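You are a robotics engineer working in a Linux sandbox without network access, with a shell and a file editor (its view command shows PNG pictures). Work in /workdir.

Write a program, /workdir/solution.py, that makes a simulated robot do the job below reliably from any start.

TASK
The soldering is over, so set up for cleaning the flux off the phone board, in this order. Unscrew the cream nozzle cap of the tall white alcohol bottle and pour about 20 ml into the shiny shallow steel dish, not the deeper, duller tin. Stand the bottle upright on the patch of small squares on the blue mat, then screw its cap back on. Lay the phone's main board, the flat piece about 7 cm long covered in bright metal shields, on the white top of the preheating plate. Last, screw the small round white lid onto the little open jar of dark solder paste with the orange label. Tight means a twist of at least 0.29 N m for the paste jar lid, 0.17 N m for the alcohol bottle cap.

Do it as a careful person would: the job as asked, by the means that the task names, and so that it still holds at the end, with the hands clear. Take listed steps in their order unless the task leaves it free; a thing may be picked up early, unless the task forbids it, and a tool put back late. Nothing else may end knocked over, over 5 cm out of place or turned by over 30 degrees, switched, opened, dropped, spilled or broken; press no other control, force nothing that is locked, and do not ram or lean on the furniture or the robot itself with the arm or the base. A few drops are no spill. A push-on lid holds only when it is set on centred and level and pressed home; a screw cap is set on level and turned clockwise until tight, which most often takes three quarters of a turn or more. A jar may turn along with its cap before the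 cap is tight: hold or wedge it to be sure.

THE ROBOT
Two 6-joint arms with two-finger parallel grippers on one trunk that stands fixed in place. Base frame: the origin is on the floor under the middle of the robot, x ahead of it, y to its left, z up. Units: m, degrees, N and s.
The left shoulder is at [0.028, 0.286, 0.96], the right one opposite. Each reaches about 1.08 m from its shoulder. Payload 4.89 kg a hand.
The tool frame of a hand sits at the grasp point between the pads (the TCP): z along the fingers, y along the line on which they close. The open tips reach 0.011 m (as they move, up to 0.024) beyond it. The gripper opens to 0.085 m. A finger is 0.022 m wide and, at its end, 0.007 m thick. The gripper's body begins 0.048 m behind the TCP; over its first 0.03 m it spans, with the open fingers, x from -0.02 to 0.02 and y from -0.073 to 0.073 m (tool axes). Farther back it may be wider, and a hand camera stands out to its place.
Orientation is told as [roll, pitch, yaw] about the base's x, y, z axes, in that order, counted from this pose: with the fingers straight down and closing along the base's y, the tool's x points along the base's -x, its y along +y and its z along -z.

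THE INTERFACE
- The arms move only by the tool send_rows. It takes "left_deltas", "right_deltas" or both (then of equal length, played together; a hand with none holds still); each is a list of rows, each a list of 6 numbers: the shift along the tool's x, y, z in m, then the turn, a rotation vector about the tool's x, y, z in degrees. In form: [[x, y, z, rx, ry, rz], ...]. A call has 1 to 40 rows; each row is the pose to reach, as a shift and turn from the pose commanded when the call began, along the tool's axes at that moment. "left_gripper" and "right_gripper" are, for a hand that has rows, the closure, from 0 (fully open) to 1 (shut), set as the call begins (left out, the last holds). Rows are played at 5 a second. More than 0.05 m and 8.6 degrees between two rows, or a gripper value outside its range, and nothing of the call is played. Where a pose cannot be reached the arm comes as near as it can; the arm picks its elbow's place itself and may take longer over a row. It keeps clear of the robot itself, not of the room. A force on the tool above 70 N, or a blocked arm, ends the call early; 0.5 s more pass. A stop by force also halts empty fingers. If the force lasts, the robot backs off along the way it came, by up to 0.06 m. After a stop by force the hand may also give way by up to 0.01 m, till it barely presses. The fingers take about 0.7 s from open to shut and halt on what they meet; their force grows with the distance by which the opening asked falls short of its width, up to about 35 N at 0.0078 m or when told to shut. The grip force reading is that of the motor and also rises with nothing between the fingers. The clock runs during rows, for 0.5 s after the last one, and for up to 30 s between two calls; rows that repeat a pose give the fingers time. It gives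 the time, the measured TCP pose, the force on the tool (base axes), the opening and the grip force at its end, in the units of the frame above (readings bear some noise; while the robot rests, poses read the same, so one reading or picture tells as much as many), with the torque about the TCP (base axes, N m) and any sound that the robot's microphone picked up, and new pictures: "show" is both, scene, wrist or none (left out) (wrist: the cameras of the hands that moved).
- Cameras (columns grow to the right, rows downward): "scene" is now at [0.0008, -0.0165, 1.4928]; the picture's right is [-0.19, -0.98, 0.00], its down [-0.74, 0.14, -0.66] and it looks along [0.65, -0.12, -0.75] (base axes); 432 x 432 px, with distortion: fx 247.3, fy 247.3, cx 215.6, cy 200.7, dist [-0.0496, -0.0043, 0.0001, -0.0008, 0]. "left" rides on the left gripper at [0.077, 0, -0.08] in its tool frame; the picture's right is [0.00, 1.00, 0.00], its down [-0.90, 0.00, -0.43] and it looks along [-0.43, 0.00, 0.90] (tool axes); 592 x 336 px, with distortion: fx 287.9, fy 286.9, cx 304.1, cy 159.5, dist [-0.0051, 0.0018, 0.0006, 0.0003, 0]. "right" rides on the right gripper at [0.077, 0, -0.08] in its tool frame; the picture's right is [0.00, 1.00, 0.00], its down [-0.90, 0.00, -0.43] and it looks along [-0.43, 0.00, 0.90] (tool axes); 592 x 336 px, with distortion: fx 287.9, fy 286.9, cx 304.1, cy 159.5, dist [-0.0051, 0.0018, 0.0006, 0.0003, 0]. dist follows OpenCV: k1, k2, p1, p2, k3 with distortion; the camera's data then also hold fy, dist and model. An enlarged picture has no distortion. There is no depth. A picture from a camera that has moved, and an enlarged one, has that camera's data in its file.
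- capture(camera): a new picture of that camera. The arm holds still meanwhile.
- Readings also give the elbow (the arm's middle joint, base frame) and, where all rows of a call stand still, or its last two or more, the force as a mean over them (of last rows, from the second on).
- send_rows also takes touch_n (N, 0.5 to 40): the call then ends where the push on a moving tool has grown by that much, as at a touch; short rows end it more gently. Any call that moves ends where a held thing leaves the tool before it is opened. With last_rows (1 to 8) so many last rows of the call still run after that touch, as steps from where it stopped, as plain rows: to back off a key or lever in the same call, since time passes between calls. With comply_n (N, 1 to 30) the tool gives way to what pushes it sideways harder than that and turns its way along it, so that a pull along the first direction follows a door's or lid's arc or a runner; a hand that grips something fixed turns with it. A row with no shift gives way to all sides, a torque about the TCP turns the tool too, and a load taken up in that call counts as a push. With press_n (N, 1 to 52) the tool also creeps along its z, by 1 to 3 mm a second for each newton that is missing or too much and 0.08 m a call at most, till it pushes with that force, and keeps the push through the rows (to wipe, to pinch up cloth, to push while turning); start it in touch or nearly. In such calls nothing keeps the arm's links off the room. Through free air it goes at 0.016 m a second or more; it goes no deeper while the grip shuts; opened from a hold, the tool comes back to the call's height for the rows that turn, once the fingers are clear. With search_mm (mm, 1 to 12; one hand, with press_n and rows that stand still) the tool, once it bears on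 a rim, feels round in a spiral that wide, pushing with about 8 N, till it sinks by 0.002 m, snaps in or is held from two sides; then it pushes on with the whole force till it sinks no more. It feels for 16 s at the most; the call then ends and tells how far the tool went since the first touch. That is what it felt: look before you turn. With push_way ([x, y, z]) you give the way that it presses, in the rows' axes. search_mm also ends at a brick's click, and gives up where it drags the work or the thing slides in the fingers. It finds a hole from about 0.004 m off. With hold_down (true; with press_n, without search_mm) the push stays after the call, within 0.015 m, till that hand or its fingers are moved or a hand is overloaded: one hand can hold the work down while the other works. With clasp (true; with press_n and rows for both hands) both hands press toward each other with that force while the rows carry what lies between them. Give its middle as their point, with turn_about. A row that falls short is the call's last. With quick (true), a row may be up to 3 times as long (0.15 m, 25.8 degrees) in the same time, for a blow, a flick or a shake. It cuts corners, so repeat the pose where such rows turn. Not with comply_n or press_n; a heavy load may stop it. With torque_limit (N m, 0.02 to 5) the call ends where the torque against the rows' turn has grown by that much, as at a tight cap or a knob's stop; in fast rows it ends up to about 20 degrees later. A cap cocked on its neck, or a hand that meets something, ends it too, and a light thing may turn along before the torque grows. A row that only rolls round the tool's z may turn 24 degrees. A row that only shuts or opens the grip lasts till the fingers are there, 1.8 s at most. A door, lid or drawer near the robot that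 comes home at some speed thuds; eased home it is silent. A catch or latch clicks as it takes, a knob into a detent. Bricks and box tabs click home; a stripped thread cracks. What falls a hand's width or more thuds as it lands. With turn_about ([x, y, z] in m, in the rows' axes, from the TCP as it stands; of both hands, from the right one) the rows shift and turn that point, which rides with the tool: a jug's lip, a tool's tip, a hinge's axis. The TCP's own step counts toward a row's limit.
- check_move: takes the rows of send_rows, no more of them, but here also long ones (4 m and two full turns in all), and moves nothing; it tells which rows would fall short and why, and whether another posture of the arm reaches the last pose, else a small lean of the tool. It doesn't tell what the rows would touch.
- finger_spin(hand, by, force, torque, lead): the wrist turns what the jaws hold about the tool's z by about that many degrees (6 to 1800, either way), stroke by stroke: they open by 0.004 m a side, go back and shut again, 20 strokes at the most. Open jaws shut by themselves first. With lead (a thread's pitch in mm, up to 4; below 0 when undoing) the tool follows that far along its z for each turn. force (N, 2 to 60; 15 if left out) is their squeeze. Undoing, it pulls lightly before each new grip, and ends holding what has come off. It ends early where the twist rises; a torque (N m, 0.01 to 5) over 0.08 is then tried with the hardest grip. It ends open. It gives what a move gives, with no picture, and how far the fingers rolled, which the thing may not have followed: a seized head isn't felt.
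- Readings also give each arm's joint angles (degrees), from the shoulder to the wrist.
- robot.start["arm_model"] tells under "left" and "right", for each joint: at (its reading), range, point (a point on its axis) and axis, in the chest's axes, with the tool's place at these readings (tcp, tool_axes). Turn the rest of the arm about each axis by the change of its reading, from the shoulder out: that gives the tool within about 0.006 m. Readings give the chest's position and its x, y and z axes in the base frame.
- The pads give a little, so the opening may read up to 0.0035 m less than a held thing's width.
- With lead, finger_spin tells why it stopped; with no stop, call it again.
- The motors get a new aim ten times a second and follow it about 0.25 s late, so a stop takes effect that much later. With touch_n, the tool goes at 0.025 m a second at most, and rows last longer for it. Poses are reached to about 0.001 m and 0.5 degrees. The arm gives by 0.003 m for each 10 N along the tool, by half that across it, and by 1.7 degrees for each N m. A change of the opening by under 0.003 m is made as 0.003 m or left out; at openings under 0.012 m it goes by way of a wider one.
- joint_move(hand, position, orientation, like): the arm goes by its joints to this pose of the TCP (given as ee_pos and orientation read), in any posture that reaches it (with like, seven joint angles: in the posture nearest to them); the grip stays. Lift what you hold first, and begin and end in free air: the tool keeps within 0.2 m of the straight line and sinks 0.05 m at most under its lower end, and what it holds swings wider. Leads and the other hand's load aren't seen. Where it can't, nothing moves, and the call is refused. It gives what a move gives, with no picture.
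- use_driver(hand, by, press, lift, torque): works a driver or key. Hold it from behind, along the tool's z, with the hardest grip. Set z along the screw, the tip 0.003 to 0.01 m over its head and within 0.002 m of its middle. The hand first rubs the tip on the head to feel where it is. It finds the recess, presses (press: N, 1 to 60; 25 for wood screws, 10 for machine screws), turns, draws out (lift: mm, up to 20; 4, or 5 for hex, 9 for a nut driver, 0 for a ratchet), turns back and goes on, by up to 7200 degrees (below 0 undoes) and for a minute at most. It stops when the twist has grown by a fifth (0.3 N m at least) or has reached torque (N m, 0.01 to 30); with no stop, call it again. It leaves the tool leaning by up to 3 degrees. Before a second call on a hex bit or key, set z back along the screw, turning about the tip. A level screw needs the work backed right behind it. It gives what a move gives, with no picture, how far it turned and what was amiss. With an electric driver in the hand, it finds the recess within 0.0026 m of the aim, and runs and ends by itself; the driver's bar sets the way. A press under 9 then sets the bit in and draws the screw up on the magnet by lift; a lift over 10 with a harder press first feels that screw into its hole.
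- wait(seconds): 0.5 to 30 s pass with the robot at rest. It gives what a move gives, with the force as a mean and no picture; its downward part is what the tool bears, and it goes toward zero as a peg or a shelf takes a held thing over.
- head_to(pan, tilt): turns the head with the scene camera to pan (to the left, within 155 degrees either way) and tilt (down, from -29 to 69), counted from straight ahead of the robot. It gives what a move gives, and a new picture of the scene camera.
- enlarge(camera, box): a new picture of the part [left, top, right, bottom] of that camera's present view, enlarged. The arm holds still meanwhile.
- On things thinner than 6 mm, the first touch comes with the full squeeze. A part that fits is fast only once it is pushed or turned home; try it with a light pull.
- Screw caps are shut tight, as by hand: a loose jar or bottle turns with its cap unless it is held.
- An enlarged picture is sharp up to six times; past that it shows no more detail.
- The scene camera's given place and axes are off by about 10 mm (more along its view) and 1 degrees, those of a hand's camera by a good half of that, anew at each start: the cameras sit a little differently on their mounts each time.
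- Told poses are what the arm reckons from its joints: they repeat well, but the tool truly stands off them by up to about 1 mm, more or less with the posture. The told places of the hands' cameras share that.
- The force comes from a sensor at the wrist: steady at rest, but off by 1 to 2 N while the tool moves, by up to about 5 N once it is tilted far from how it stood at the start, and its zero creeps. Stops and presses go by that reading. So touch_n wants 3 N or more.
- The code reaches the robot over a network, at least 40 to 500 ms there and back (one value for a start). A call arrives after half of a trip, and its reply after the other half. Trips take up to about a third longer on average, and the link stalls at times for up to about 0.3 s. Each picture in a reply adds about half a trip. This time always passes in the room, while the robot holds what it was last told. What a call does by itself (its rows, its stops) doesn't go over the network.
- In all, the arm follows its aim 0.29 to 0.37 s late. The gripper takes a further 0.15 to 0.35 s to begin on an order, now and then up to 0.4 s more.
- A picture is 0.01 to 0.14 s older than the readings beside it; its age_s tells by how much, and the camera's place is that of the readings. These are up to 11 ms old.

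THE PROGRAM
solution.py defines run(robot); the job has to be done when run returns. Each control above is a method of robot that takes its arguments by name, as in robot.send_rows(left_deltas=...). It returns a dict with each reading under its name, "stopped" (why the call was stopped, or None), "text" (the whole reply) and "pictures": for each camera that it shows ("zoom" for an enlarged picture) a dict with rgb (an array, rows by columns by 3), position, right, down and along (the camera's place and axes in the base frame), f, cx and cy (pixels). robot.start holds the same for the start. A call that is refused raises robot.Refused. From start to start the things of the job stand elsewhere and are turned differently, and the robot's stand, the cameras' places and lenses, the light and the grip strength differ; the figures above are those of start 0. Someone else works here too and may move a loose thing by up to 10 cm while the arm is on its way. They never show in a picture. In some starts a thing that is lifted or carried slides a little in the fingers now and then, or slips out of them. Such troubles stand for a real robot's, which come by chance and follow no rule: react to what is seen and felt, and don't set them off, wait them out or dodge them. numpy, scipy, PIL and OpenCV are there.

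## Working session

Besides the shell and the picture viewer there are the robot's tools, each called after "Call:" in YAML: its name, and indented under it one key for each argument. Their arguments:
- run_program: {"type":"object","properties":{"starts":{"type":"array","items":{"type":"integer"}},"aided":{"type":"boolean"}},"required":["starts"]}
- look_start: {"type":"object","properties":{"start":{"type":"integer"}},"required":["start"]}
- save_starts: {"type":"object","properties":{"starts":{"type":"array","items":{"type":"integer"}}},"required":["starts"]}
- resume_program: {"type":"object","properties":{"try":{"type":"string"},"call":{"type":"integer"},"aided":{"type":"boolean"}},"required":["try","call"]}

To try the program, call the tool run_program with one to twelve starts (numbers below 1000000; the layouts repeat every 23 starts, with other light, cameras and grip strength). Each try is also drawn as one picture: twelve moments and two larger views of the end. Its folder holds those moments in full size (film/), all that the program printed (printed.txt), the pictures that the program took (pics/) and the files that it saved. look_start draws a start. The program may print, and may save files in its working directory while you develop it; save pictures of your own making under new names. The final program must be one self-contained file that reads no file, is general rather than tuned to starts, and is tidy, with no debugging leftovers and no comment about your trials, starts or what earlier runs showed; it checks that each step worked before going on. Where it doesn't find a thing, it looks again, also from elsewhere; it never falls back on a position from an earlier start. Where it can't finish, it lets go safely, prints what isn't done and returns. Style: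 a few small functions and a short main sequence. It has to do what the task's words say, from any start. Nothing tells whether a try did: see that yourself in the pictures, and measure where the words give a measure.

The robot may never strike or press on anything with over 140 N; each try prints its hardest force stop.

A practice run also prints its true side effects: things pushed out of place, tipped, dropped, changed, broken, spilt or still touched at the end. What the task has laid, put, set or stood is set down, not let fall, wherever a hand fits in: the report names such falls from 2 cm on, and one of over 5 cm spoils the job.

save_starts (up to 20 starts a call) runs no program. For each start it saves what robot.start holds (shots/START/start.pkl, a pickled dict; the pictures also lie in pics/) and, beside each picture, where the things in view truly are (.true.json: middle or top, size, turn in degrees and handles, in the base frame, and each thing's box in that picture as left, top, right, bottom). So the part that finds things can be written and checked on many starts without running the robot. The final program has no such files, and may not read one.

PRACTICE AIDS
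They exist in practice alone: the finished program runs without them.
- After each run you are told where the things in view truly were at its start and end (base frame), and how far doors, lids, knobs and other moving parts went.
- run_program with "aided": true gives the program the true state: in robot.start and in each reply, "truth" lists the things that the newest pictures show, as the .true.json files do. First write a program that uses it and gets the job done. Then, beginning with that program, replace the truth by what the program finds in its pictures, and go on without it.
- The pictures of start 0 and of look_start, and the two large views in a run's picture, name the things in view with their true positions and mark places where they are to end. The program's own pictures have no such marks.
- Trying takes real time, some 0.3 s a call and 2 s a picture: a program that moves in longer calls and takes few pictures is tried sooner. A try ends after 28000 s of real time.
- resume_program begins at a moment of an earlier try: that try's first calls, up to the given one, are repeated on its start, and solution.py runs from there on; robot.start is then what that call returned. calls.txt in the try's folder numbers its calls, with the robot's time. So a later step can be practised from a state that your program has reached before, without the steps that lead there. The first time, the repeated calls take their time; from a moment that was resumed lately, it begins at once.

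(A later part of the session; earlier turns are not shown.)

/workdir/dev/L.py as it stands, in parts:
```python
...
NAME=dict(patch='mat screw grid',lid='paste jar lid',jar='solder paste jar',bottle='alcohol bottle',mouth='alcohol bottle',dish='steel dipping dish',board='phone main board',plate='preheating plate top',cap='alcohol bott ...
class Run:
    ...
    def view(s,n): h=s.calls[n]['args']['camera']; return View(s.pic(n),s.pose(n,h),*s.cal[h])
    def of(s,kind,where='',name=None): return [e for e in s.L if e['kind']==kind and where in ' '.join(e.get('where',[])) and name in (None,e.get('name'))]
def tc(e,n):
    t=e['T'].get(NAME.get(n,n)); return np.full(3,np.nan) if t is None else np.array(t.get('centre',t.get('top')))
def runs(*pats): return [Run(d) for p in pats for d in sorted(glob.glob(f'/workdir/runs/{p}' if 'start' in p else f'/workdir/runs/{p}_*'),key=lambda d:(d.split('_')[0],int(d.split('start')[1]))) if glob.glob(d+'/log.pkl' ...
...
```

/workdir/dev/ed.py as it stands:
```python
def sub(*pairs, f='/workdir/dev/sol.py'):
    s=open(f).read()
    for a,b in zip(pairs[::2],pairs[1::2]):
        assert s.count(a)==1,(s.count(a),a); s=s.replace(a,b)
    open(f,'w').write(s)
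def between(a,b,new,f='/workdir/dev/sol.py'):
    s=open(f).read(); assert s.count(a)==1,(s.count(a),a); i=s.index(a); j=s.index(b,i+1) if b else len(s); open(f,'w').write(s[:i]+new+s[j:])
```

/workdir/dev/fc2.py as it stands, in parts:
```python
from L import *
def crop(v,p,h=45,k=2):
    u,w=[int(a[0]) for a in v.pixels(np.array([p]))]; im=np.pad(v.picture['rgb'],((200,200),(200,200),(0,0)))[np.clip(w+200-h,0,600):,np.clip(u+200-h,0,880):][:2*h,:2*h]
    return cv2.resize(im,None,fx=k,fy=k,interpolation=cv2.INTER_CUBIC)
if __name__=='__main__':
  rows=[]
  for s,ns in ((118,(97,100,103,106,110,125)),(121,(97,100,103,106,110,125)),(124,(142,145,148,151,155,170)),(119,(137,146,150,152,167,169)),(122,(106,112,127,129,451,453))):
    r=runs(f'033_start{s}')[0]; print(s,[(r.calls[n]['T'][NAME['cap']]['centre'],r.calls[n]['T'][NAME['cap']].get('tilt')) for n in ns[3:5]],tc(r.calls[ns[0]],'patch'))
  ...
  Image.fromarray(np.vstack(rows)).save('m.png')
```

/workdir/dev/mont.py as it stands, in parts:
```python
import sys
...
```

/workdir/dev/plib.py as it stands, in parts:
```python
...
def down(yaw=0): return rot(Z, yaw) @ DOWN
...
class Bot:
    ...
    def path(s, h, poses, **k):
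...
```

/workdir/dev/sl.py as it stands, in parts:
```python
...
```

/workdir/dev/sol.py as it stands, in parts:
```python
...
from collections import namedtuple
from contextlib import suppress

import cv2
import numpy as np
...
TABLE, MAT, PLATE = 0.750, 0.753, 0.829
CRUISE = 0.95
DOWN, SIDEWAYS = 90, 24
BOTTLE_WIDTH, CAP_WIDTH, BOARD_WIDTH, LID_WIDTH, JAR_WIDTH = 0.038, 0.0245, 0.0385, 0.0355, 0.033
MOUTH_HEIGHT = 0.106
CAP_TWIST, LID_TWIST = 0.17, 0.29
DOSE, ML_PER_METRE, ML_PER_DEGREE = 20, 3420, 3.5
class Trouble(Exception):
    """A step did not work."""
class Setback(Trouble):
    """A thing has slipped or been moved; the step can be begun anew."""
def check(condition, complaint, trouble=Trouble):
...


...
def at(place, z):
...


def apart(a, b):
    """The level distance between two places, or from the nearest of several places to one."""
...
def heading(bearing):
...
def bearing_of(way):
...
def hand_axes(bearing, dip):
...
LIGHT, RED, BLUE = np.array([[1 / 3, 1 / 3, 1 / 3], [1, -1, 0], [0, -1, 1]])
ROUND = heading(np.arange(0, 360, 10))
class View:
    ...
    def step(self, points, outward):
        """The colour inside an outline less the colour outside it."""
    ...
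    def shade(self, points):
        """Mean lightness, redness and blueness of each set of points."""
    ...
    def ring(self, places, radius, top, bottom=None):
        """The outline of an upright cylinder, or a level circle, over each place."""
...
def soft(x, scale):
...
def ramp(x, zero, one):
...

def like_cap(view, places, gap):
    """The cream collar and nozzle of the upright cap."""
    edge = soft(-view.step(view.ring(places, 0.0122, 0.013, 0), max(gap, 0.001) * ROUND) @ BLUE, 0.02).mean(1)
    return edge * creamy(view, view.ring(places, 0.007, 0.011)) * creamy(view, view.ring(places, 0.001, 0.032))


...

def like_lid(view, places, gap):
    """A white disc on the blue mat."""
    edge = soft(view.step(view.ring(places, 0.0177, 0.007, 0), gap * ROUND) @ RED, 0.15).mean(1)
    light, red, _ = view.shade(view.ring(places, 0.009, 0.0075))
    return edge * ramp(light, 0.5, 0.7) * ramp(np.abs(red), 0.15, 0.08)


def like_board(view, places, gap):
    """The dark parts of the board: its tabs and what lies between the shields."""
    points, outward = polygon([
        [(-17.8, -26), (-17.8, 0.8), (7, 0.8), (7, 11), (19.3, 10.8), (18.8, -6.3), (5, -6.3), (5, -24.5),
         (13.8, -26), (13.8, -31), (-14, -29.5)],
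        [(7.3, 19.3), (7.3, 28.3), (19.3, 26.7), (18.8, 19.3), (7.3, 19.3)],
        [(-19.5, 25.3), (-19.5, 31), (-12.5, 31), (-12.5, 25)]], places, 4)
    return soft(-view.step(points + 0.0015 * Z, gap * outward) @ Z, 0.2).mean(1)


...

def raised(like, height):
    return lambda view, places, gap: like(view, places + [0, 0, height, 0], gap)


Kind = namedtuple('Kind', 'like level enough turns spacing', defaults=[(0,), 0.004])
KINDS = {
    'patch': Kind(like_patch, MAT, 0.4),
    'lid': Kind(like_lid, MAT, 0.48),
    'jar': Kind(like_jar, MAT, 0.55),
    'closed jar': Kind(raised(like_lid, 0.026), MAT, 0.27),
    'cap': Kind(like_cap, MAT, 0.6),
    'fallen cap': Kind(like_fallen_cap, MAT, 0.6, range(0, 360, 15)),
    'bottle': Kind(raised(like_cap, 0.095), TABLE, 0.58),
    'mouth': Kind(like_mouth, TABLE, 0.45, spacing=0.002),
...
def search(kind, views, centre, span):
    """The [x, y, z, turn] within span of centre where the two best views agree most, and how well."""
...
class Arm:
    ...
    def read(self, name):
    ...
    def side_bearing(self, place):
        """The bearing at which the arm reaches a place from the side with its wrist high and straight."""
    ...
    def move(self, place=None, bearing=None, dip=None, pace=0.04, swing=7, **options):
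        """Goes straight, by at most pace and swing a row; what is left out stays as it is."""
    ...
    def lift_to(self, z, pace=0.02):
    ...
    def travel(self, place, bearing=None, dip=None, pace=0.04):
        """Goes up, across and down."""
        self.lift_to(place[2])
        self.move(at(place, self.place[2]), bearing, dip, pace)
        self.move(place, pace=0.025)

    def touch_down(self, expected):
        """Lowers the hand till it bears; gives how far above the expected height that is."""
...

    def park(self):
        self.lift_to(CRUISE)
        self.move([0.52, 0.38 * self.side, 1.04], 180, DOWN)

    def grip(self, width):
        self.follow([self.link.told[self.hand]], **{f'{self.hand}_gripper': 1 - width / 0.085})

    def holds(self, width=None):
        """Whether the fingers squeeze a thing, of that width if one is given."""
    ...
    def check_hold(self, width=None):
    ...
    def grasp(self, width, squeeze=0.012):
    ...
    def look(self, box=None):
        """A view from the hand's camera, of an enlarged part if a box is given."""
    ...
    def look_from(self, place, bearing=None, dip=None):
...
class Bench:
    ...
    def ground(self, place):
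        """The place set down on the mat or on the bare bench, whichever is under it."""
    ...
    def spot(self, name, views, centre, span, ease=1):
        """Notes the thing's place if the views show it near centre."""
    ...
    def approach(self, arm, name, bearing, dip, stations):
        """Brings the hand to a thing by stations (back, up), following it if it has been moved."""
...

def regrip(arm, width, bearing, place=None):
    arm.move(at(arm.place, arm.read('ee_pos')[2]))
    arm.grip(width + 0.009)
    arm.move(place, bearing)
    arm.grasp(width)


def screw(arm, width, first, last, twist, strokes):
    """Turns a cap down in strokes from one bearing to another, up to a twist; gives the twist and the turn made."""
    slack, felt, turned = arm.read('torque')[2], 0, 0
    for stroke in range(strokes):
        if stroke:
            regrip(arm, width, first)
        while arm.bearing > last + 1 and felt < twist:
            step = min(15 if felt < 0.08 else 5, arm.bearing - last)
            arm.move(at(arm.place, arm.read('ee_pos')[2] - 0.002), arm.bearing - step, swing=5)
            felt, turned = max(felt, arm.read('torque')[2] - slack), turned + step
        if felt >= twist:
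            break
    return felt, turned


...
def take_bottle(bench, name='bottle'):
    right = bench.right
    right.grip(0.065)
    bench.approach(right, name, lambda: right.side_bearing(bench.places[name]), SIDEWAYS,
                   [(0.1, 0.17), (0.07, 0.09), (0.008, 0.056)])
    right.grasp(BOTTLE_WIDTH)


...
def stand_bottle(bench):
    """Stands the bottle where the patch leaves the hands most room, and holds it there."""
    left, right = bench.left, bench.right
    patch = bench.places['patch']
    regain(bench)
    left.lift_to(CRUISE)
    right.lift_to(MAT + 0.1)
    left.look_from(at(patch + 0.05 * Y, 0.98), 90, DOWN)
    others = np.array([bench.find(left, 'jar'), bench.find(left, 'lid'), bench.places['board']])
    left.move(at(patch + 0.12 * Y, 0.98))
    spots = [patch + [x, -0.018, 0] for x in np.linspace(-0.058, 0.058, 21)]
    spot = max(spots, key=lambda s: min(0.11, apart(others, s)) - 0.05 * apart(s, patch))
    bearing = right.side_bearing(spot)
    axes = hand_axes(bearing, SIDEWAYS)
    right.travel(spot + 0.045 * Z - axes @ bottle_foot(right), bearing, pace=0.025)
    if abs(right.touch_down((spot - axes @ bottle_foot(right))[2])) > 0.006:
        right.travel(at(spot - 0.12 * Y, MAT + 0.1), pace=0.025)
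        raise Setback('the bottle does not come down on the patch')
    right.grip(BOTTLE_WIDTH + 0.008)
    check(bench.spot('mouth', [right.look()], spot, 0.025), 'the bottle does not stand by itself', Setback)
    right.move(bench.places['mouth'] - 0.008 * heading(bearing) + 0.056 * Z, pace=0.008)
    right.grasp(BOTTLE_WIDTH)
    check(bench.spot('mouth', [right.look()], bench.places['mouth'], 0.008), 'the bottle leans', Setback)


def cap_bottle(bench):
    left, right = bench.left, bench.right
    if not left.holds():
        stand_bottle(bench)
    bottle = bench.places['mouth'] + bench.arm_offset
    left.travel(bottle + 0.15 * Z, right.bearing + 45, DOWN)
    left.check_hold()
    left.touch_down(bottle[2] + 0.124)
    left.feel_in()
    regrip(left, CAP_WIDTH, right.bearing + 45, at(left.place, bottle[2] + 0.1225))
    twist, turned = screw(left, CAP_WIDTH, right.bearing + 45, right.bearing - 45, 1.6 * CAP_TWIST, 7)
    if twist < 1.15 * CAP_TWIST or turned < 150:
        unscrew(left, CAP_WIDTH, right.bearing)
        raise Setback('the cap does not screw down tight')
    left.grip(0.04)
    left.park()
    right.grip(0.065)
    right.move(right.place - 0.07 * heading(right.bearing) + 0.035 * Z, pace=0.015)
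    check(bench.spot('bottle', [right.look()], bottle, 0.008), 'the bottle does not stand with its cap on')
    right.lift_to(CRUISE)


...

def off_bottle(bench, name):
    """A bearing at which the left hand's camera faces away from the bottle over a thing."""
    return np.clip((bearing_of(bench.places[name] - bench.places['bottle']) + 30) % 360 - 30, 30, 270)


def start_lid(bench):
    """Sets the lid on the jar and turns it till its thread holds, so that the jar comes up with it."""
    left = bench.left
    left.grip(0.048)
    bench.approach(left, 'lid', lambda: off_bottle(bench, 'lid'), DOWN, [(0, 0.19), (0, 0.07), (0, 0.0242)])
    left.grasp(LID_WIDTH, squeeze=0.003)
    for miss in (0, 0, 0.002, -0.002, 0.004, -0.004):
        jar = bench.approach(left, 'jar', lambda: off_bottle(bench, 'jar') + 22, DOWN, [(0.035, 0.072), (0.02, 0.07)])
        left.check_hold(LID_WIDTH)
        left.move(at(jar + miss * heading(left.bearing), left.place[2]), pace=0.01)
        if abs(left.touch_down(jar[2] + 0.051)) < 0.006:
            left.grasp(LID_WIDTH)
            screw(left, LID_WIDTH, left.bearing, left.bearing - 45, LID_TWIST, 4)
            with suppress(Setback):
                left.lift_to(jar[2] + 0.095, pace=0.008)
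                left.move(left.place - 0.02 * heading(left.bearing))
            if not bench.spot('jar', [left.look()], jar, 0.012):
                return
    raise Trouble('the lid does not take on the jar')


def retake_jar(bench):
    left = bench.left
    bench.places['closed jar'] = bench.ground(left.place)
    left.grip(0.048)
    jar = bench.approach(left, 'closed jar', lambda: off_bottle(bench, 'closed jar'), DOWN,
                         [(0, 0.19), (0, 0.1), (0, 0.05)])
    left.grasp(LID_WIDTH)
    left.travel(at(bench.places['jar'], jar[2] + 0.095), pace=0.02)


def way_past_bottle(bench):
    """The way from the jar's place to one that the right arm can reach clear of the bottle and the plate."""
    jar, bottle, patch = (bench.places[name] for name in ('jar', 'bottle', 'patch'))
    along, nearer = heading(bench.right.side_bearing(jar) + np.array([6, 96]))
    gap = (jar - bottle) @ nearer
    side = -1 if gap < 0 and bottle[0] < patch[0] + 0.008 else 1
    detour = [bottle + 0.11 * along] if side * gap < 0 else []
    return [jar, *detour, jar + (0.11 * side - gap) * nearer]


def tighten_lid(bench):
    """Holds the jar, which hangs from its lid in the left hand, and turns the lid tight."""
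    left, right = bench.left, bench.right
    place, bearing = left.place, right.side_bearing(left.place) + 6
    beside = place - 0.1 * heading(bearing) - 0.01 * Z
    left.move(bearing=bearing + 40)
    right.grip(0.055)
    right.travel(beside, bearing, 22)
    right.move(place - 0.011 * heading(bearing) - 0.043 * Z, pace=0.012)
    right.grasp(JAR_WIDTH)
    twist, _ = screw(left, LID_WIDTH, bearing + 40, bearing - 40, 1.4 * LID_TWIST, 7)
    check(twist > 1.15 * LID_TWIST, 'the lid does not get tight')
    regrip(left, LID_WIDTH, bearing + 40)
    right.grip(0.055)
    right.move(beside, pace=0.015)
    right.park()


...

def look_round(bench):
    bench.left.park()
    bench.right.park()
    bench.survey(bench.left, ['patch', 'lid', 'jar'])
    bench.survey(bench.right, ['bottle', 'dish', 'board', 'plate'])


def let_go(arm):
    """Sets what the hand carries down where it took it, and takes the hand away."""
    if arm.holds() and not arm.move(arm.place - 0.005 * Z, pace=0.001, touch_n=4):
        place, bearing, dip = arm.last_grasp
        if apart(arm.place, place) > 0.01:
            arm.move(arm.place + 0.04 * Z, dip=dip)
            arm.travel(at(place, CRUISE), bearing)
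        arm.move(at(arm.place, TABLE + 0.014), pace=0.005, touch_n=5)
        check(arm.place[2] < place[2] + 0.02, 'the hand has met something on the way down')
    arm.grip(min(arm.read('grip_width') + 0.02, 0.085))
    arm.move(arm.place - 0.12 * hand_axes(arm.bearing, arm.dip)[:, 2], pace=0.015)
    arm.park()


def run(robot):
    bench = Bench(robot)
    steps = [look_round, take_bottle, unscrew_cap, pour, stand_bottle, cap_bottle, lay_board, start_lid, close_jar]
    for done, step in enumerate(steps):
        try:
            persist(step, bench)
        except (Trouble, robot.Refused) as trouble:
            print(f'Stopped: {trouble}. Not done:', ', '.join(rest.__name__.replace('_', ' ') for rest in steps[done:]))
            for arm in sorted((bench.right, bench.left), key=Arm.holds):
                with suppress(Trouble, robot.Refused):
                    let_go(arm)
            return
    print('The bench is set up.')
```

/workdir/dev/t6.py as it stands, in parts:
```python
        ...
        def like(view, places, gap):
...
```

```bash
cd /workdir/dev; cp sol.py sol_036.py; python sl.py 036 | cut -c1-260 | grep -E ' [0-9]+ '; python L.py 036_start129 325 352 jar | grep -v screw | cut -c1-130 | tail -32; python L.py 036_start134 284 291 bottle | cut -c1-140;  python - <<'E'
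from L import *
r=runs('036_start134')[0]
for e in r.of('call','stand_bottle'):
    t=e['fresh'].get(NAME['bottle'])
    if t and e['name']=='capture' and e['args']['camera']=='right': print(e['n'],t['centre'],t['tilt'],e['R']['right_ee_pos'])
E
```

```text
036_start128 137 bottle [2.2 0.4 0.5]
036_start129 139 cap [-2.4 -0.3 -3.2]; 351 play:339 stopped in row 2 (left hand): the held thing left the tool; 
036_start132 91 bottle [-9.5 -0. 4.3]; 96 bottle [-0.9 -0.1 -2.5]; 268 play:339 stopped in row 6 (right hand): the held thing left the tool;
036_start134 91 bottle [-13.9 0.7 3.1]
036_start135 220 play:339 stopped in row 1 (right hand): the held thing left the tool;
036_start129
325 t599 close_jar:896 l [386.9 142.4 849.] [-0.2 0.3 -31.3] F[0.1 -1. -0.9] Tz -0.03 w35.4/43.5 
326 t600 close_jar:896 r [520.4 -380.3 1040.4] [0. 0.1 -0.3] F[0. -0.6 -0.7] Tz 0.01 w54.7/0.0 {right: 0.35} 
327 t604 close_jar:896 r [417.7 48.2 1039.7] [-1.1 67.7 -72.2] F[-1.2 2.6 -1.9] Tz -0.11 w54.7/0.0 
328 t606 close_jar:896 r [417.7 47.3 837.7] [-0.7 68. -71.9] F[-1.3 2.8 -1.6] Tz -0.1 w54.7/0.0 
329 t609 close_jar:896 r [388.9 132. 804.3] [-0.7 67.9 -71.9] F[-0.9 2.5 -1.8] Tz -0.09 w54.7/0.1 
330 t611 close_jar:896 r [389.2 131.8 804.2] [-0.6 67.9 -71.9] F[-0.3 3.5 -2.3] Tz -0.11 w32.6/43.5 {right: 0.75} 
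331 t612 close_jar:896 l [386.6 142.6 848.4] [-0.5 0.3 -46.3] F[-0.4 0.3 3.2] Tz -0.01 w35.4/43.3 
332 t614 close_jar:896 l [386.8 142.8 848.3] [-0.5 0. -61.5] F[-1.5 0.3 2.8] Tz 0.02 w35.4/43.8 
333 t616 close_jar:896 l [387. 142.7 848.5] [-0.5 0. -76.3] F[-1. 0.4 3.4] Tz 0.0 w35.4/43.6 
334 t617 close_jar:896 l [387. 142.7 848.5] [-0.4 -0.1 -91.1] F[-1.1 0.1 2.7] Tz 0.0 w35.4/42.8 
335 t619 close_jar:896 l [387.1 142.6 848.3] [ -0.3 -0.1 -106.4] F[0.2 -0.4 3.2] Tz 0.0 w35.4/43.1 
336 t620 close_jar:896 l [386.5 142.8 848.2] [ 0. -0.1 -111.3] F[0.9 0.7 3.6] Tz 0.0 w35.4/42.9 
337 t622 close_jar:896 l [386.9 142.8 849.] [ 0. -0.1 -111.3] F[0.7 -0.4 0.] Tz -0.02 w35.4/43.3 
338 t623 close_jar:896 l [386.8 142.7 848.9] [ 0. -0.1 -111.3] F[-0.1 -0.4 0.1] Tz -0.03 w44.9/0.1 {left: 0.48} 
339 t626 close_jar:896 l [386.4 142.9 849.] [-0.4 0.1 -31.4] F[-0.1 0. -0.2] Tz -0.03 w44.9/0.1 
340 t628 close_jar:896 l [386.4 142.8 849.1] [-0.4 0.1 -31.4] F[-0.8 -0.7 0.] Tz -0.03 w34.7/43.9 {left: 0.72} 
341 t630 close_jar:896 l [386.5 142.5 848.5] [-0.4 0.1 -46.1] F[-0.8 0. 3.4] Tz -0.01 w34.7/43.4 
342 t632 close_jar:896 l [386.6 142.7 848.3] [-0.6 0. -61.3] F[-0.5 0. 2.8] Tz 0.01 w34.7/43.8 
343 t633 close_jar:896 l [386.7 142.6 848.2] [-0.5 0.1 -76.3] F[-0.6 -0.6 2.1] Tz 0.0 w34.7/44.0 
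344 t635 close_jar:896 l [386.8 142.7 847.9] [-0.3 -0.2 -91.3] F[-0.5 0.6 2.2] Tz 0.02 w34.7/43.9 
345 t637 close_jar:896 l [386.8 142.8 847.8] [ -0.4 -0.3 -106.1] F[0.8 -1. 2.7] Tz 0.23 w34.7/44.1 
346 t638 close_jar:896 l [387.2 142.7 847.7] [ -0.3 -0.3 -110.7] F[-0.3 -0.1 4.6] Tz 0.3 w34.7/43.6 
347 t639 close_jar:896 l [387. 142.7 848.4] [ -0.3 -0.3 -110.8] F[2.1 -0.3 1.5] Tz 0.31 w34.7/43.5 
348 t641 close_jar:896 l [386.8 142.7 848.2] [ 0.2 -0.1 -111.3] F[-0.4 0.1 0.4] Tz -0.02 w44.9/0.0 {left: 0.48} 
349 t644 close_jar:896 l [386.5 143. 848.5] [-0.3 0.2 -31.2] F[-0.7 0. 0.3] Tz -0.03 w44.9/0.0 
350 t646 close_jar:896 l [386.5 143. 848.7] [-0.4 0.2 -31.3] F[-0.7 -0.4 0.6] Tz -0.03 w35.4/41.8 {left: 0.72} 
351 t647 close_jar:896 l [386.8 143. 850.3] [-0.7 0.1 -36.3] F[-0.7 0.2 1.5] Tz -0.02 w23.5/0.0 STOP 2 (left
352 t649 close_jar:896 r [389.8 132.3 803.7] [ 0. 67.9 -71.3] F[-2.4 2.9 -1.7] Tz -0.09 w32.6/44.4 
036_start134
284 t518 start_lid:833 l [470.1 190.4 777.1] [ -0.2 0.1 -116.7] F[0. 0.1 -0.4] Tz 0.02 w48.5/0.1 
285 t519 start_lid:834 l [470.1 190.4 777.1] [ -0.2 0.1 -116.7] F[0.2 0.1 -0.4] Tz 0.0 w35.5/8.4 {left: 0.62} 
286 t522 start_lid:836 l [469.7 190.2 920.] [ -0.1 0.1 -116.7] F[0.5 -0.1 -0.8] Tz 0.01 w35.5/8.4 
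287 t523 start_lid:836 l [480.3 108.7 919.8] [ -0.1 -0.1 -127.9] F[0.5 0.5 -0.7] Tz 0.01 w35.5/8.0 
288 t525 start_lid:836 l [483.7 107.1 865.5] [ -2.7 -0.5 -127.8] F[-0.2 0.3 5.2] Tz 0.02 w32.9/1.0 STOP 4 (left
289 t526 start_lid:836 r [520.5 -379.3 1039.8] [-0.1 0.2 -0.2] F[0.2 0.3 0.3] Tz 0.01 w55.2/0.0 
290 t528 let_go:978 r [520.5 -379.3 1039.8] [-0.1 0.2 -0.2] F[0.4 0.4 0.6] Tz 0.01 w75.1/0.2 {right: np.float64(0.12)} 
291 t531 let_go:978 r [519.8 -379.1 1159.7] [-0.1 0.2 -0.2] F[0.5 0.5 -0.3] Tz 0.0 w75.1/0.1 
145 [0.611, 0.015, 0.849] 11 [0.6105, 0.0114, 0.8666]
149 [0.44, 0.118, 0.854] 11 [0.441, 0.1137, 0.872]
154 [0.439, 0.129, 0.806] 0 [0.4411, 0.1144, 0.8263]
157 [0.439, 0.129, 0.806] 0 [0.4402, 0.121, 0.8097]
```

```bash
cd /workdir/dev; python - <<'E'
from L import *
for r in runs('036','032'):
    o=[]
    for e in r.calls.values():
        w=' '.join(e['where'])
        if ('start_lid' in w or 'close_jar' in w):
            t=e['fresh'].get(NAME['lid'])
            if t and e['name']=='capture' and e['R']['left_finger_force']>5: o.append('z%.0f'%(1000*(e['R']['left_ee_pos'][2]-t['centre'][2])))
            if 'grasp' in w and e['name']=='send_rows': h='left' if 'left_deltas' in e['args'] else 'right'; o.append('%s%.1f'%('R' if h=='right' else '',e['R'][h+'_grip_width']*1000)); F=e['R']['left_finger_force']
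    if o: print(r.id[9:],F,*o)
E
python L.py 036_start129 319 325 lid | cut -c1-130;  python L.py 036_start129 352 366 jar | cut -c1-130; python tw.py 036 | cut -c1-250
```

```text
126 41.8 36.0 z19 z19 36.0 36.4 35.5 35.2 z22 R33.2 35.5 36.0
127 40.7 36.0 z19 z18 z19 z19 z19 z19 z19 36.0 35.2 36.0 36.0 z20 R33.2 36.0 36.0
128 42.6 36.0 z18 z18 36.0 36.0 36.0 35.2 z19 R33.1 35.6 35.6
129 41.8 35.4 z19 z20 35.4 35.4 34.7 35.4 z23 R32.6 34.7 35.4
130 41.4 36.0 z19 z19 36.0 36.0 36.0 35.6 z21 R32.8 35.6 35.6
131 38.7 36.0 z19 z19 36.0 35.3 36.0 36.0 z20 R32.9 36.0 35.5
132 42.5 36.0 z19 z19 36.0 35.2 36.0 36.0 z20 R33.2 36.0 36.0
133 43.9 36.0 z18 z19 36.0 36.0 35.5 35.5 z20 R33.1 35.2 35.5
134 8.4 35.5
135 40.9 35.9 z19 z19 35.9 35.9 35.9 35.2 z20 R33.3 35.5 35.5
136 41.8 35.6 z19 z19 35.6 36.0 36.0 35.6 z19 R33.1 35.6 36.0
137 44.1 35.5 z20 z20 35.5 35.5 36.0 36.0 z20 R32.8 36.0 36.0
110 39.7 36.0 z18 z18 35.6 36.0 36.0 35.6 z19 R33.1 36.0 36.0 36.0
115 32.9 36.1 z19 z19 z20 z20 z20 z20 z19 35.7 36.1 36.1 35.7 z20 R33.1 36.1 36.1
116 39.8 36.0 z19 z19 36.0 36.4 36.0 35.3 z20 R33.3 35.7 35.7
117 40.1 36.1 z20 z19 36.1 36.1 36.1 35.2 z20 R33.1 35.7 36.1
036_start129
319 t587 start_lid:841 l [556.2 187.2 806.6] [ 0.3 0. -145.] F[0.8 0.3 4.6] Tz -0.02 w35.4/43.5 
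320 t589 start_lid:843 l [555.9 188.1 847.8] [ 0.2 -0.1 -144.9] F[-0.8 -0.8 -1.2] Tz -0.03 w35.4/42.9 
321 t590 start_lid:844 l [539.6 176.3 848.] [ 0.2 -0.1 -144.9] F[0.3 0.5 0.2] Tz -0.04 w35.4/43.4 
322 t590 start_lid:845 look l [539.6 176.3 848.] [ 0.2 -0.1 -144.9] F[0.3 0.5 0.2] Tz -0.04 w35.4/43.4 
       lid [539. 175. 825.] 53.0 0
322 ? jar span 0.012 err [-0. -4.1] turn 0 score 0.00 cpu 0.0
323 t592 close_jar:895 l [480.7 218.2 847.4] [ 0.2 -0.1 -144.9] F[-0.2 -0.4 -0.5] Tz -0.02 w35.4/43.3 
324 t594 close_jar:895 l [386.2 143. 848.6] [ 0.2 0. -145.] F[0. -0.4 -0.5] Tz -0.03 w35.4/43.4 
325 t599 close_jar:896 l [386.9 142.4 849.] [-0.2 0.3 -31.3] F[0.1 -1. -0.9] Tz -0.03 w35.4/43.5 
036_start129
352 t649 close_jar:896 r [389.8 132.3 803.7] [ 0. 67.9 -71.3] F[-2.4 2.9 -1.7] Tz -0.09 w32.6/44.4 
353 t650 close_jar:892 l [386.7 143.4 849.7] [-0.7 0. -36.3] F[-0.5 -0.9 0.] Tz -0.02 w47.6/0.1 {left: 0.44} 
354 t652 close_jar:892 l [386.6 143.3 943.] [-0.2 0.2 -36.3] F[-0.8 -0.2 -0.7] Tz -0.04 w47.6/0.1 
355 t654 close_jar:892 l [386.1 143.3 942.6] [ 0. -0.1 -14.5] F[0.1 0.5 0.2] Tz -0.04 w47.6/0.0 
356 t655 close_jar:892 l [386.2 143.3 942.6] [ 0. -0.1 -14.6] F[0.1 0.4 0.3] Tz -0.04 w47.6/0.1 
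357 t655 close_jar:892 look l [386.2 143.3 942.6] [ 0. -0.1 -14.6] F[0.1 0.4 0.3] Tz -0.04 w47.6/0.1 
       jar [387. 143. 810.] 161.0 3
357 ? closed jar span 0.012 err [6.8 1.5] turn 0 score 0.25 cpu 0.0
357 ? closed jar span 0.13 err [34.6 98.8] turn 0 score 0.27 cpu 0.0
358 t657 close_jar:892 l [421.3 242.1 942.6] [-0.1 0.1 -56.2] F[-0.6 -0.8 -0.1] Tz -0.05 w47.6/0.1 
359 t658 close_jar:892 l [421.2 241.8 942.5] [ 0. 0.2 -56.1] F[-0.4 -0.8 -0.2] Tz -0.04 w47.6/0.1 
360 t658 close_jar:892 look l [421.2 241.8 942.5] [ 0. 0.2 -56.1] F[-0.4 -0.8 -0.2] Tz -0.04 w47.6/0.1 
       jar [387. 143. 810.] 161.0 3
360 ? closed jar span 0.012 err [43.3 113.2] turn 0 score 0.26 cpu 0.0
360 ? closed jar span 0.13 err [108.6 -12.7] turn 0 score 0.41 cpu 0.0
361 t661 close_jar:892 l [494.9 130.1 942.8] [ 0.1 0.1 -55.6] F[-0.9 0.2 0.3] Tz -0.04 w47.6/0.1 
362 t662 close_jar:892 l [495.1 130.3 942.5] [ 0.1 0.1 -55.6] F[-0.3 0. 0.3] Tz -0.03 w47.6/0.1 
363 t662 close_jar:892 look l [495.1 130.3 942.5] [ 0.1 0.1 -55.6] F[-0.3 0. 0.3] Tz -0.03 w47.6/0.1 
       jar [387. 143. 810.] 161.0 3
363 ? closed jar span 0.012 err [115. -23.4] turn 0 score 0.33 cpu 0.0
364 t667 close_jar:892 l [501.7 119.8 852.1] [ 0.1 0.4 -51.3] F[-0.2 -0.3 0.6] Tz -0.03 w47.6/0.0 {tn: 10} 
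365 t667 close_jar:892 look l [501.7 119.8 852.1] [ 0.1 0.4 -51.3] F[-0.2 -0.3 0.6] Tz -0.03 w47.6/0.0 
       jar [387. 143. 810.] 161.0 3
365 ? closed jar span 0.008 err [113.8 -22.6] turn 0 score 0.32 cpu 0.0
366 t669 close_jar:892 l [502.2 119.4 839.7] [ 0.2 -0.1 -50.5] F[0.6 -0.3 2.5] Tz -0.02 w47.6/0.0 {tn: 10} STOP 3 (left
6_start126 | 19.8 ml | unscr -360° Tz 0.04 dz -70.4 F 5/2 | cap_b 265° Tz 0.29 dz -1.8 F 5/5 | start 180° Tz 0.05 dz 0.0 F 3/6 | tight 140° Tz 0.41 dz -2.3 F 4/6
6_start127 | 19.5 ml | unscr -360° Tz 0.04 dz -69.6 F 3/4 | cap_b 265° Tz 0.30 dz -2.4 F 5/7 | start 180° Tz 0.07 dz -1.1 F 3/6 | tight 135° Tz 0.47 dz -2.3 F 1/6
6_start128 | 18.8 ml | unscr -360° Tz 0.04 dz -69.9 F 7/3 | cap_b 265° Tz 0.29 dz -2.6 F 5/6 | start 180° Tz 0.06 dz -1.3 F 3/6 | tight 135° Tz 0.45 dz -1.8 F 3/6
6_start129 | 20.9 ml | unscr -360° Tz 0.05 dz -69.0 F 3/3 | cap_b 265° Tz 0.27 dz -3.5 F 2/6 | start 180° Tz 0.04 dz -0.4 F 3/6 | tight 160° Tz 0.31 dz 1.9 F 2/5
6_start130 | 19.2 ml | unscr -360° Tz 0.03 dz -69.5 F 3/3 | cap_b 265° Tz 0.31 dz -3.1 F 4/5 | start 180° Tz 0.04 dz -0.8 F 2/6 | tight 135° Tz 0.50 dz -2.7 F 2/6
6_start131 | 19.5 ml | unscr -270° Tz 0.04 dz -69.8 F 7/3 | cap_b 265° Tz 0.31 dz -2.4 F 7/7 | start 180° Tz 0.07 dz -1.1 F 3/5 | tight 140° Tz 0.50 dz -2.6 F 2/6
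6_start132 | 20.5 ml | unscr -360° Tz 0.03 dz -70.7 F 6/2 | cap_b 265° Tz 0.29 dz -2.5 F 7/8 | start 180° Tz 0.04 dz -1.1 F 3/6 | tight 135° Tz 0.48 dz -2.7 F 2/6
6_start133 | 19.2 ml | unscr -360° Tz 0.05 dz -70.3 F 4/2 | cap_b 265° Tz 0.27 dz -2.8 F 2/5 | start 180° Tz 0.03 dz -1.2 F 2/6 | tight 130° Tz 0.43 dz -2.3 F 3/5
6_start134 | 20.9 ml | unscr -360° Tz 0.05 dz -69.3 F 3/3 | cap_b 265° Tz 0.29 dz -3.6 F 3/5
6_start135 | 19.8 ml | unscr -360° Tz 0.03 dz -70.7 F 3/2 | cap_b 265° Tz 0.29 dz -2.9 F 3/6 | start 180° Tz 0.05 dz -1.2 F 4/6 | tight 135° Tz 0.48 dz -2.6 F 4/6
6_start136 | 18.8 ml | unscr -360° Tz 0.04 dz -69.8 F 4/3 | cap_b 265° Tz 0.29 dz -3.4 F 2/6 | start 180° Tz 0.04 dz -0.9 F 3/5 | tight 140° Tz 0.49 dz -3.0 F 5/6
6_start137 | 23.3 ml | unscr -360° Tz 0.03 dz -69.5 F 3/1 | cap_b 265° Tz 0.30 dz -2.3 F 3/6 | start 180° Tz 0.03 dz -1.3 F 3/5 | tight 135° Tz 0.48 dz -2.4 F 3/6
```

```bash
cd /workdir/dev; cat > cj.py <<'E'
from L import *
from fc2 import crop
def like_closed_jar(view, places, gap):
    edge = soft(np.abs(view.step(view.ring(places, 0.0177, 0.033), gap * ROUND) @ RED), 0.15).mean(1)
    light, red, _ = view.shade(view.ring(places, 0.009, 0.0335))
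    _, label, _ = view.shade(view.ring(places, 0.0165, 0.033, 0.006))
    return edge * ramp(light, 0.5, 0.7) * ramp(np.abs(red), 0.15, 0.08) * ramp(label,0,0.06)
def v2(view, places, gap):
    _, label, _ = view.shade(view.ring(places, 0.016, 0.028, 0.008))
    return raised(like_lid,.026)(view,places,gap) * ramp(label,0,0.06)
ims=[]
for r in runs('035','036'):
    E=r.of('search','','closed jar')
    if r.id=='036_start129': continue
    for e in E:
        V=[r.view(n) for n,_ in e['views']]; o=[]
        p=np.r_[e['found'][:3],0][None]
        for f in (KINDS['closed jar'].like,v2):
            k=Kind(f,0,0); q,s=search(k,V,e['centre'],.012)
            g=Kind(lambda v,P,gap:f(v,P,gap)*(np.hypot(*(P-q)[:,:2].T)>.015),0,0); _,s2=search(g,V,e['centre'],.15); o.append('%.2f e%.1f false %.2f'%(s,apart(q[:3],tc(e,'jar'))*1000,s2))
        print(r.id[1:3],r.id[9:],'%.3f'%V[0].tool[0][2],*o,'label %.2f'%V[0].shade(V[0].ring(p,.016,.028,.008))[1][0],'lid z',tc(e,'lid')[2],sep=' | ')
        ims.append(crop(V[0],tc(e,'jar'),60,1))
Image.fromarray(np.vstack([np.hstack(ims[i:i+8]) for i in (0,8)])).save('m.png')
E
python cj.py
```

```text
35 | 119 | 0.942 | 0.51 e6.3 false 0.41 | 0.00 e22.2 false 0.00 | label -0.11 | lid z | 0.784
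35 | 119 | 0.853 | 0.45 e8.0 false 0.27 | 0.32 e2.3 false 0.00 | label -0.19 | lid z | 0.784
35 | 119 | 0.803 | 0.43 e0.8 false 0.14 | 0.42 e0.4 false 0.00 | label 0.02 | lid z | 0.784
35 | 119 | 0.859 | 0.48 e7.2 false 0.27 | 0.26 e2.6 false 0.04 | label -0.17 | lid z | 0.782
35 | 124 | 0.943 | 0.47 e4.7 false 0.26 | 0.00 e22.7 false 0.03 | label -0.14 | lid z | 0.783
35 | 124 | 0.853 | 0.43 e2.2 false 0.37 | 0.18 e0.3 false 0.02 | label -0.02 | lid z | 0.783
35 | 124 | 0.803 | 0.39 e1.5 false 0.15 | 0.38 e0.9 false 0.00 | label 0.03 | lid z | 0.783
35 | 124 | 0.861 | 0.44 e1.5 false 0.37 | 0.19 e0.7 false 0.04 | label -0.01 | lid z | 0.782
36 | 126 | 0.865 | 0.43 e1.7 false 0.14 | 0.42 e0.1 false 0.03 | label 0.01 | lid z | 0.783
36 | 127 | 0.859 | 0.46 e5.9 false 0.16 | 0.09 e1.2 false 0.07 | label -0.18 | lid z | 0.782
36 | 128 | 0.859 | 0.41 e5.4 false 0.28 | 0.00 e22.6 false 0.01 | label -0.15 | lid z | 0.782
36 | 130 | 0.861 | 0.38 e5.5 false 0.17 | 0.00 e22.5 false 0.02 | label -0.16 | lid z | 0.782
36 | 131 | 0.859 | 0.45 e6.3 false 0.17 | 0.14 e1.5 false 0.00 | label -0.17 | lid z | 0.782
36 | 132 | 0.860 | 0.43 e7.7 false 0.19 | 0.16 e2.2 false 0.00 | label -0.19 | lid z | 0.782
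36 | 133 | 0.860 | 0.46 e5.6 false 0.26 | 0.20 e1.1 false 0.01 | label -0.18 | lid z | 0.782
36 | 135 | 0.859 | 0.47 e1.6 false 0.18 | 0.26 e1.2 false 0.02 | label 0.03 | lid z | 0.782
36 | 136 | 0.859 | 0.47 e6.6 false 0.30 | 0.19 e1.3 false 0.11 | label -0.20 | lid z | 0.782
36 | 137 | 0.860 | 0.43 e7.1 false 0.15 | 0.33 e2.5 false 0.00 | label -0.17 | lid z | 0.782
```

View /workdir/dev/m.png

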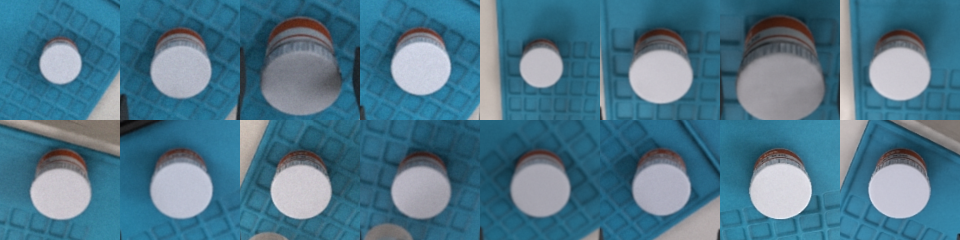

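```bash
cd /workdir/dev; python - <<'E'
from ed import *
between("def like_lid(view","def like_board(",'''def like_lid(view, places, gap, top=0.007):
    """A round thing with a white top on the blue mat."""
    edge = soft(view.step(view.ring(places, 0.0177, top, 0), gap * ROUND) @ RED, 0.15).mean(1)
    light, red, _ = view.shade(view.ring(places, 0.009, top))
    return edge * ramp(light, 0.5, 0.7) * ramp(np.abs(red), 0.15, 0.08)


''')
sub("Kind(raised(like_lid, 0.026), MAT, 0.27)","Kind(partial(like_lid, top=0.033), MAT, 0.48)",
"from contextlib import suppress\n","from contextlib import suppress\nfrom functools import partial\n",
'''def raised(like, height):
    return lambda view, places, gap: like(view, places + [0, 0, height, 0], gap)


''','',
"Kind(raised(like_cap, 0.095), TABLE, 0.58)","Kind(partial(like_cap, base=0.095), TABLE, 0.58)",
'''def like_cap(view, places, gap):
    """The cream collar and nozzle of the upright cap."""
''','''def like_cap(view, places, gap, base=0):
    """The cream collar and nozzle of the upright cap."""
    places = places[:, :3] + base * Z
''',
# guarded descent
'''        """Goes up, across and down."""
        self.lift_to(place[2])
        self.move(at(place, self.place[2]), bearing, dip, pace)
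        self.move(place, pace=0.025)
''','''        """Goes up, across and, feeling its way, down."""
        self.lift_to(place[2])
        above = at(place, self.place[2])
        self.move(above, bearing, dip, pace)
        if self.move(place, pace=0.01, touch_n=10):
            self.move(above)
            raise Setback(f'the {self.hand} hand has met something on its way down')
''',
'''    def park(self):
''','''    def withdraw(self):
        """Opens the fingers and draws the hand back along them."""
        self.grip(min(self.read('grip_width') + 0.022, 0.085))
        self.move(self.place - 0.085 * hand_axes(self.bearing, self.dip)[:, 2], pace=0.015)

    def park(self):
''',
'''    right.grip(0.065)
    right.move(right.place - 0.07 * heading(right.bearing) + 0.035 * Z, pace=0.015)
''','''    right.withdraw()
''',
'''    arm.grip(min(arm.read('grip_width') + 0.02, 0.085))
    arm.move(arm.place - 0.12 * hand_axes(arm.bearing, arm.dip)[:, 2], pace=0.015)
    arm.park()
''','''    arm.withdraw()
    arm.park()
''',
"1 - width / 0.085}","float(1 - width / 0.085)}",
''''the bottle leans', Setback)
''',''''the bottle leans', Setback)
    check(apart(bench.places['mouth'], spot) < 0.007, 'the bottle stands off its spot', Setback)
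''',
'''def screw(arm, width, first, last, twist, strokes):
    """Turns a cap down in strokes from one bearing to another, up to a twist; gives the twist and the turn made."""
    slack, felt, turned = arm.read('torque')[2], 0, 0
    for stroke in range(strokes):
        if stroke:
            regrip(arm, width, first)
        while arm.bearing > last + 1 and felt < twist:
            step = min(15 if felt < 0.08 else 5, arm.bearing - last)
''','''def screw(arm, width, sweep, strokes, twist, height=None):
    """Turns a cap down in strokes, up to a twist; gives the twist reached and the turn made."""
    first, slack, felt, turned = arm.bearing, arm.read('torque')[2], 0, 0
    for stroke in range(strokes):
        if stroke:
            regrip(arm, width, first, height)
        while arm.bearing > first - sweep + 1 and felt < twist:
            step = min(15 if felt < 0.08 else 5, arm.bearing - first + sweep)
''',
'''def regrip(arm, width, bearing, place=None):
    arm.move(at(arm.place, arm.read('ee_pos')[2]))
    arm.grip(width + 0.009)
    arm.move(place, bearing)
''','''def regrip(arm, width, bearing, height=None):
    arm.move(at(arm.place, arm.read('ee_pos')[2]))
    arm.grip(width + 0.009)
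    arm.move(at(arm.place, height or arm.place[2]), bearing)
''',
'''    regrip(left, CAP_WIDTH, right.bearing + 45, at(left.place, bottle[2] + 0.1225))
    twist, turned = screw(left, CAP_WIDTH, right.bearing + 45, right.bearing - 45, 1.6 * CAP_TWIST, 7)
''','''    regrip(left, CAP_WIDTH, right.bearing + 45, bottle[2] + 0.1225)
    twist, turned = screw(left, CAP_WIDTH, sweep=90, strokes=7, twist=1.6 * CAP_TWIST)
''',
"lay_board, start_lid, close_jar]","lay_board,\n             start_lid, hold_jar, tighten_lid, stand_jar]")
between("def off_bottle(","def way_past_bottle(",'''def off_bottle(bench, name):
    """A bearing at which the left hand, over a thing, turns its camera and its fingers away from the bottle."""
    return np.clip((bearing_of(bench.places[name] - bench.places['bottle']) + 30) % 360 - 30, 20, 280)


def start_lid(bench):
    """Sets the lid on the jar and turns it till its thread holds, so that the jar comes up with it."""
    left = bench.left
    if not left.holds():
        left.grip(LID_WIDTH + 0.012)
        bench.approach(left, 'lid', lambda: off_bottle(bench, 'lid'), DOWN, [(0, 0.19), (0, 0.07), (0, 0.0242)])
        left.grasp(LID_WIDTH, squeeze=0.003)
    for miss in (0, 0, 0.002, -0.002, 0.004, -0.004):
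        jar = bench.approach(left, 'jar', lambda: off_bottle(bench, 'jar') + 15, DOWN, [(0.006, 0.105)] * 2)
        left.check_hold(LID_WIDTH)
        left.move(at(jar + miss * heading(left.bearing), left.place[2]))
        if abs(left.touch_down(jar[2] + 0.051)) < 0.006:
            left.grasp(LID_WIDTH)
            screw(left, LID_WIDTH, sweep=30, strokes=6, twist=LID_TWIST, height=jar[2] + LID_GRIP)
            with suppress(Setback):
                left.lift_to(jar[2] + 0.095, pace=0.008)
                left.move(left.place - 0.006 * heading(left.bearing))
            if not bench.spot('jar', [left.look()], jar, 0.012, ease=0.7):
                return
    raise Trouble('the lid does not take on the jar')


def retake_jar(bench):
    """Picks the jar up by its lid again and brings it back over its place."""
    left = bench.left
    bench.places['closed jar'] = bench.ground(left.place)
    left.grip(LID_WIDTH + 0.012)
    jar = bench.approach(left, 'closed jar', lambda: off_bottle(bench, 'closed jar'), DOWN, [(0, 0.19), (0, 0.1)])
    left.travel(jar + LID_GRIP * Z)
    left.grasp(LID_WIDTH)
    left.lift_to(CRUISE)
    left.travel(at(bench.places['jar'], jar[2] + 0.095), off_bottle(bench, 'jar'), pace=0.02)


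''')
between("def tighten_lid(","def look_round(",'''def hold_jar(bench):
    """Takes the jar, which hangs from its lid in the left hand, in the right hand as well."""
    left, right = bench.left, bench.right
    right.withdraw()
    right.park()
    if not left.holds():
        retake_jar(bench)
    for place in way_past_bottle(bench)[1:]:
        left.move(at(place, left.place[2]), pace=0.02)
    bearing = right.side_bearing(left.place) + 6
    left.move(bearing=bearing + 40)
    right.grip(JAR_WIDTH + 0.022)
    right.travel(left.place - 0.1 * heading(bearing) - 0.01 * Z, bearing, 22)
    right.move(left.place - 0.011 * heading(bearing) - 0.043 * Z, pace=0.012, touch_n=10)
    right.grasp(JAR_WIDTH)


def tighten_lid(bench):
    left, right = bench.left, bench.right
    right.check_hold(JAR_WIDTH)
    if not left.holds(LID_WIDTH):
        regrip(left, LID_WIDTH, right.bearing + 40, left.place[2] - 0.004)
    twist, _ = screw(left, LID_WIDTH, sweep=80, strokes=7, twist=1.4 * LID_TWIST)
    check(twist > 1.15 * LID_TWIST, 'the lid does not get tight')
    regrip(left, LID_WIDTH, right.bearing + 40)


def stand_jar(bench):
    """Stands the jar back in its place, turned back by as much as the lid dragged it round."""
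    left, right, jar = bench.left, bench.right, bench.places['jar']
    right.withdraw()
    right.park()
    if left.holds():
        left.move(bearing=off_bottle(bench, 'jar') + 20)
        for place in way_past_bottle(bench)[-2::-1]:
            left.move(at(place, left.place[2]), pace=0.02)
    else:
        retake_jar(bench)
    check(abs(left.touch_down(jar[2] + LID_GRIP)) < 0.008, 'the jar does not come down on the mat')
    left.grip(LID_WIDTH + 0.012)
    check(bench.spot('closed jar', [left.look_from(left.place + 0.06 * Z)], jar, 0.01), 'the jar does not look closed')
    left.park()


''')
sub("MOUTH_HEIGHT = 0.106\n","MOUTH_HEIGHT, LID_GRIP = 0.106, 0.049\n")
sub("def v2(view, places, gap):\n    _, label, _ = view.shade(view.ring(places, 0.016, 0.028, 0.008))\n    return raised(like_lid,.026)(view,places,gap) * ramp(label,0,0.06)","def v2(view, places, gap): return like_lid(view,places,max(gap,.0012),top=.033)",f='cj.py')
E
python cj.py; python - <<'E'
import sys; sys.path.insert(0,'/workdir/dev')
from L import *
# jar accuracy by distance of the view
G={}
for r in runs('030','032','036'):
    for e in r.of('search','','jar'):
        if len(e['views'])==1 and e['score']>.4:
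            P,A=e['views'][0][1]; G.setdefault(round(P[2],2),[]).append(np.r_[(A.T@np.r_[(e['found'][:2]-tc(e,'jar')[:2]),0])[:2]*1000,e['score']*100])
for k,v in G.items(): v=np.array(v); print(k,len(v),v.mean(0),v.std(0),np.abs(v).max(0))
E
grep -n "def \|bearing" kin.py | head -20
```

```text
35 | 119 | 0.942 | 0.76 e1.7 false 0.36 | 0.76 e1.7 false 0.37 | label -0.11 | lid z | 0.784
35 | 119 | 0.853 | 0.78 e0.4 false 0.25 | 0.85 e0.6 false 0.30 | label -0.19 | lid z | 0.784
35 | 119 | 0.803 | 0.74 e0.9 false 0.14 | 0.86 e1.3 false 0.19 | label 0.02 | lid z | 0.784
35 | 119 | 0.859 | 0.80 e1.1 false 0.25 | 0.87 e1.1 false 0.29 | label -0.17 | lid z | 0.782
35 | 124 | 0.943 | 0.70 e1.0 false 0.32 | 0.71 e1.0 false 0.33 | label -0.14 | lid z | 0.783
35 | 124 | 0.853 | 0.72 e1.8 false 0.27 | 0.82 e1.6 false 0.36 | label -0.02 | lid z | 0.783
35 | 124 | 0.803 | 0.66 e1.9 false 0.12 | 0.83 e1.9 false 0.16 | label 0.03 | lid z | 0.783
35 | 124 | 0.861 | 0.73 e1.3 false 0.19 | 0.82 e1.3 false 0.26 | label -0.01 | lid z | 0.782
36 | 126 | 0.865 | 0.76 e1.5 false 0.13 | 0.84 e1.5 false 0.15 | label 0.01 | lid z | 0.783
36 | 127 | 0.859 | 0.74 e0.1 false 0.19 | 0.83 e0.1 false 0.23 | label -0.18 | lid z | 0.782
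36 | 128 | 0.859 | 0.66 e0.8 false 0.29 | 0.76 e0.8 false 0.35 | label -0.15 | lid z | 0.782
36 | 130 | 0.861 | 0.63 e1.5 false 0.19 | 0.72 e1.4 false 0.23 | label -0.16 | lid z | 0.782
36 | 131 | 0.859 | 0.73 e0.6 false 0.16 | 0.82 e0.8 false 0.19 | label -0.17 | lid z | 0.782
36 | 132 | 0.860 | 0.71 e0.8 false 0.14 | 0.79 e0.9 false 0.18 | label -0.19 | lid z | 0.782
36 | 133 | 0.860 | 0.71 e0.6 false 0.26 | 0.82 e0.7 false 0.31 | label -0.18 | lid z | 0.782
36 | 135 | 0.859 | 0.70 e0.3 false 0.11 | 0.81 e0.2 false 0.14 | label 0.03 | lid z | 0.782
36 | 136 | 0.859 | 0.76 e0.6 false 0.25 | 0.84 e0.6 false 0.29 | label -0.20 | lid z | 0.782
36 | 137 | 0.860 | 0.73 e1.0 false 0.15 | 0.82 e1.1 false 0.18 | label -0.17 | lid z | 0.782
0.98 28 [ 0.4  0.1 85. ] [1.5 1.2 3.9] [ 3.9  2.5 90.3]
0.83 8 [ 0.  -0.1 87.3] [0.5 0.4 1.7] [ 0.9  0.6 89.2]
0.82 42 [ 0.4  0.  80.9] [0.6 0.4 6.3] [ 1.8  0.8 89.5]
5:def fk(h,q):
12:def fk2(h,q):
18:def ik(h,p,R,q):
```

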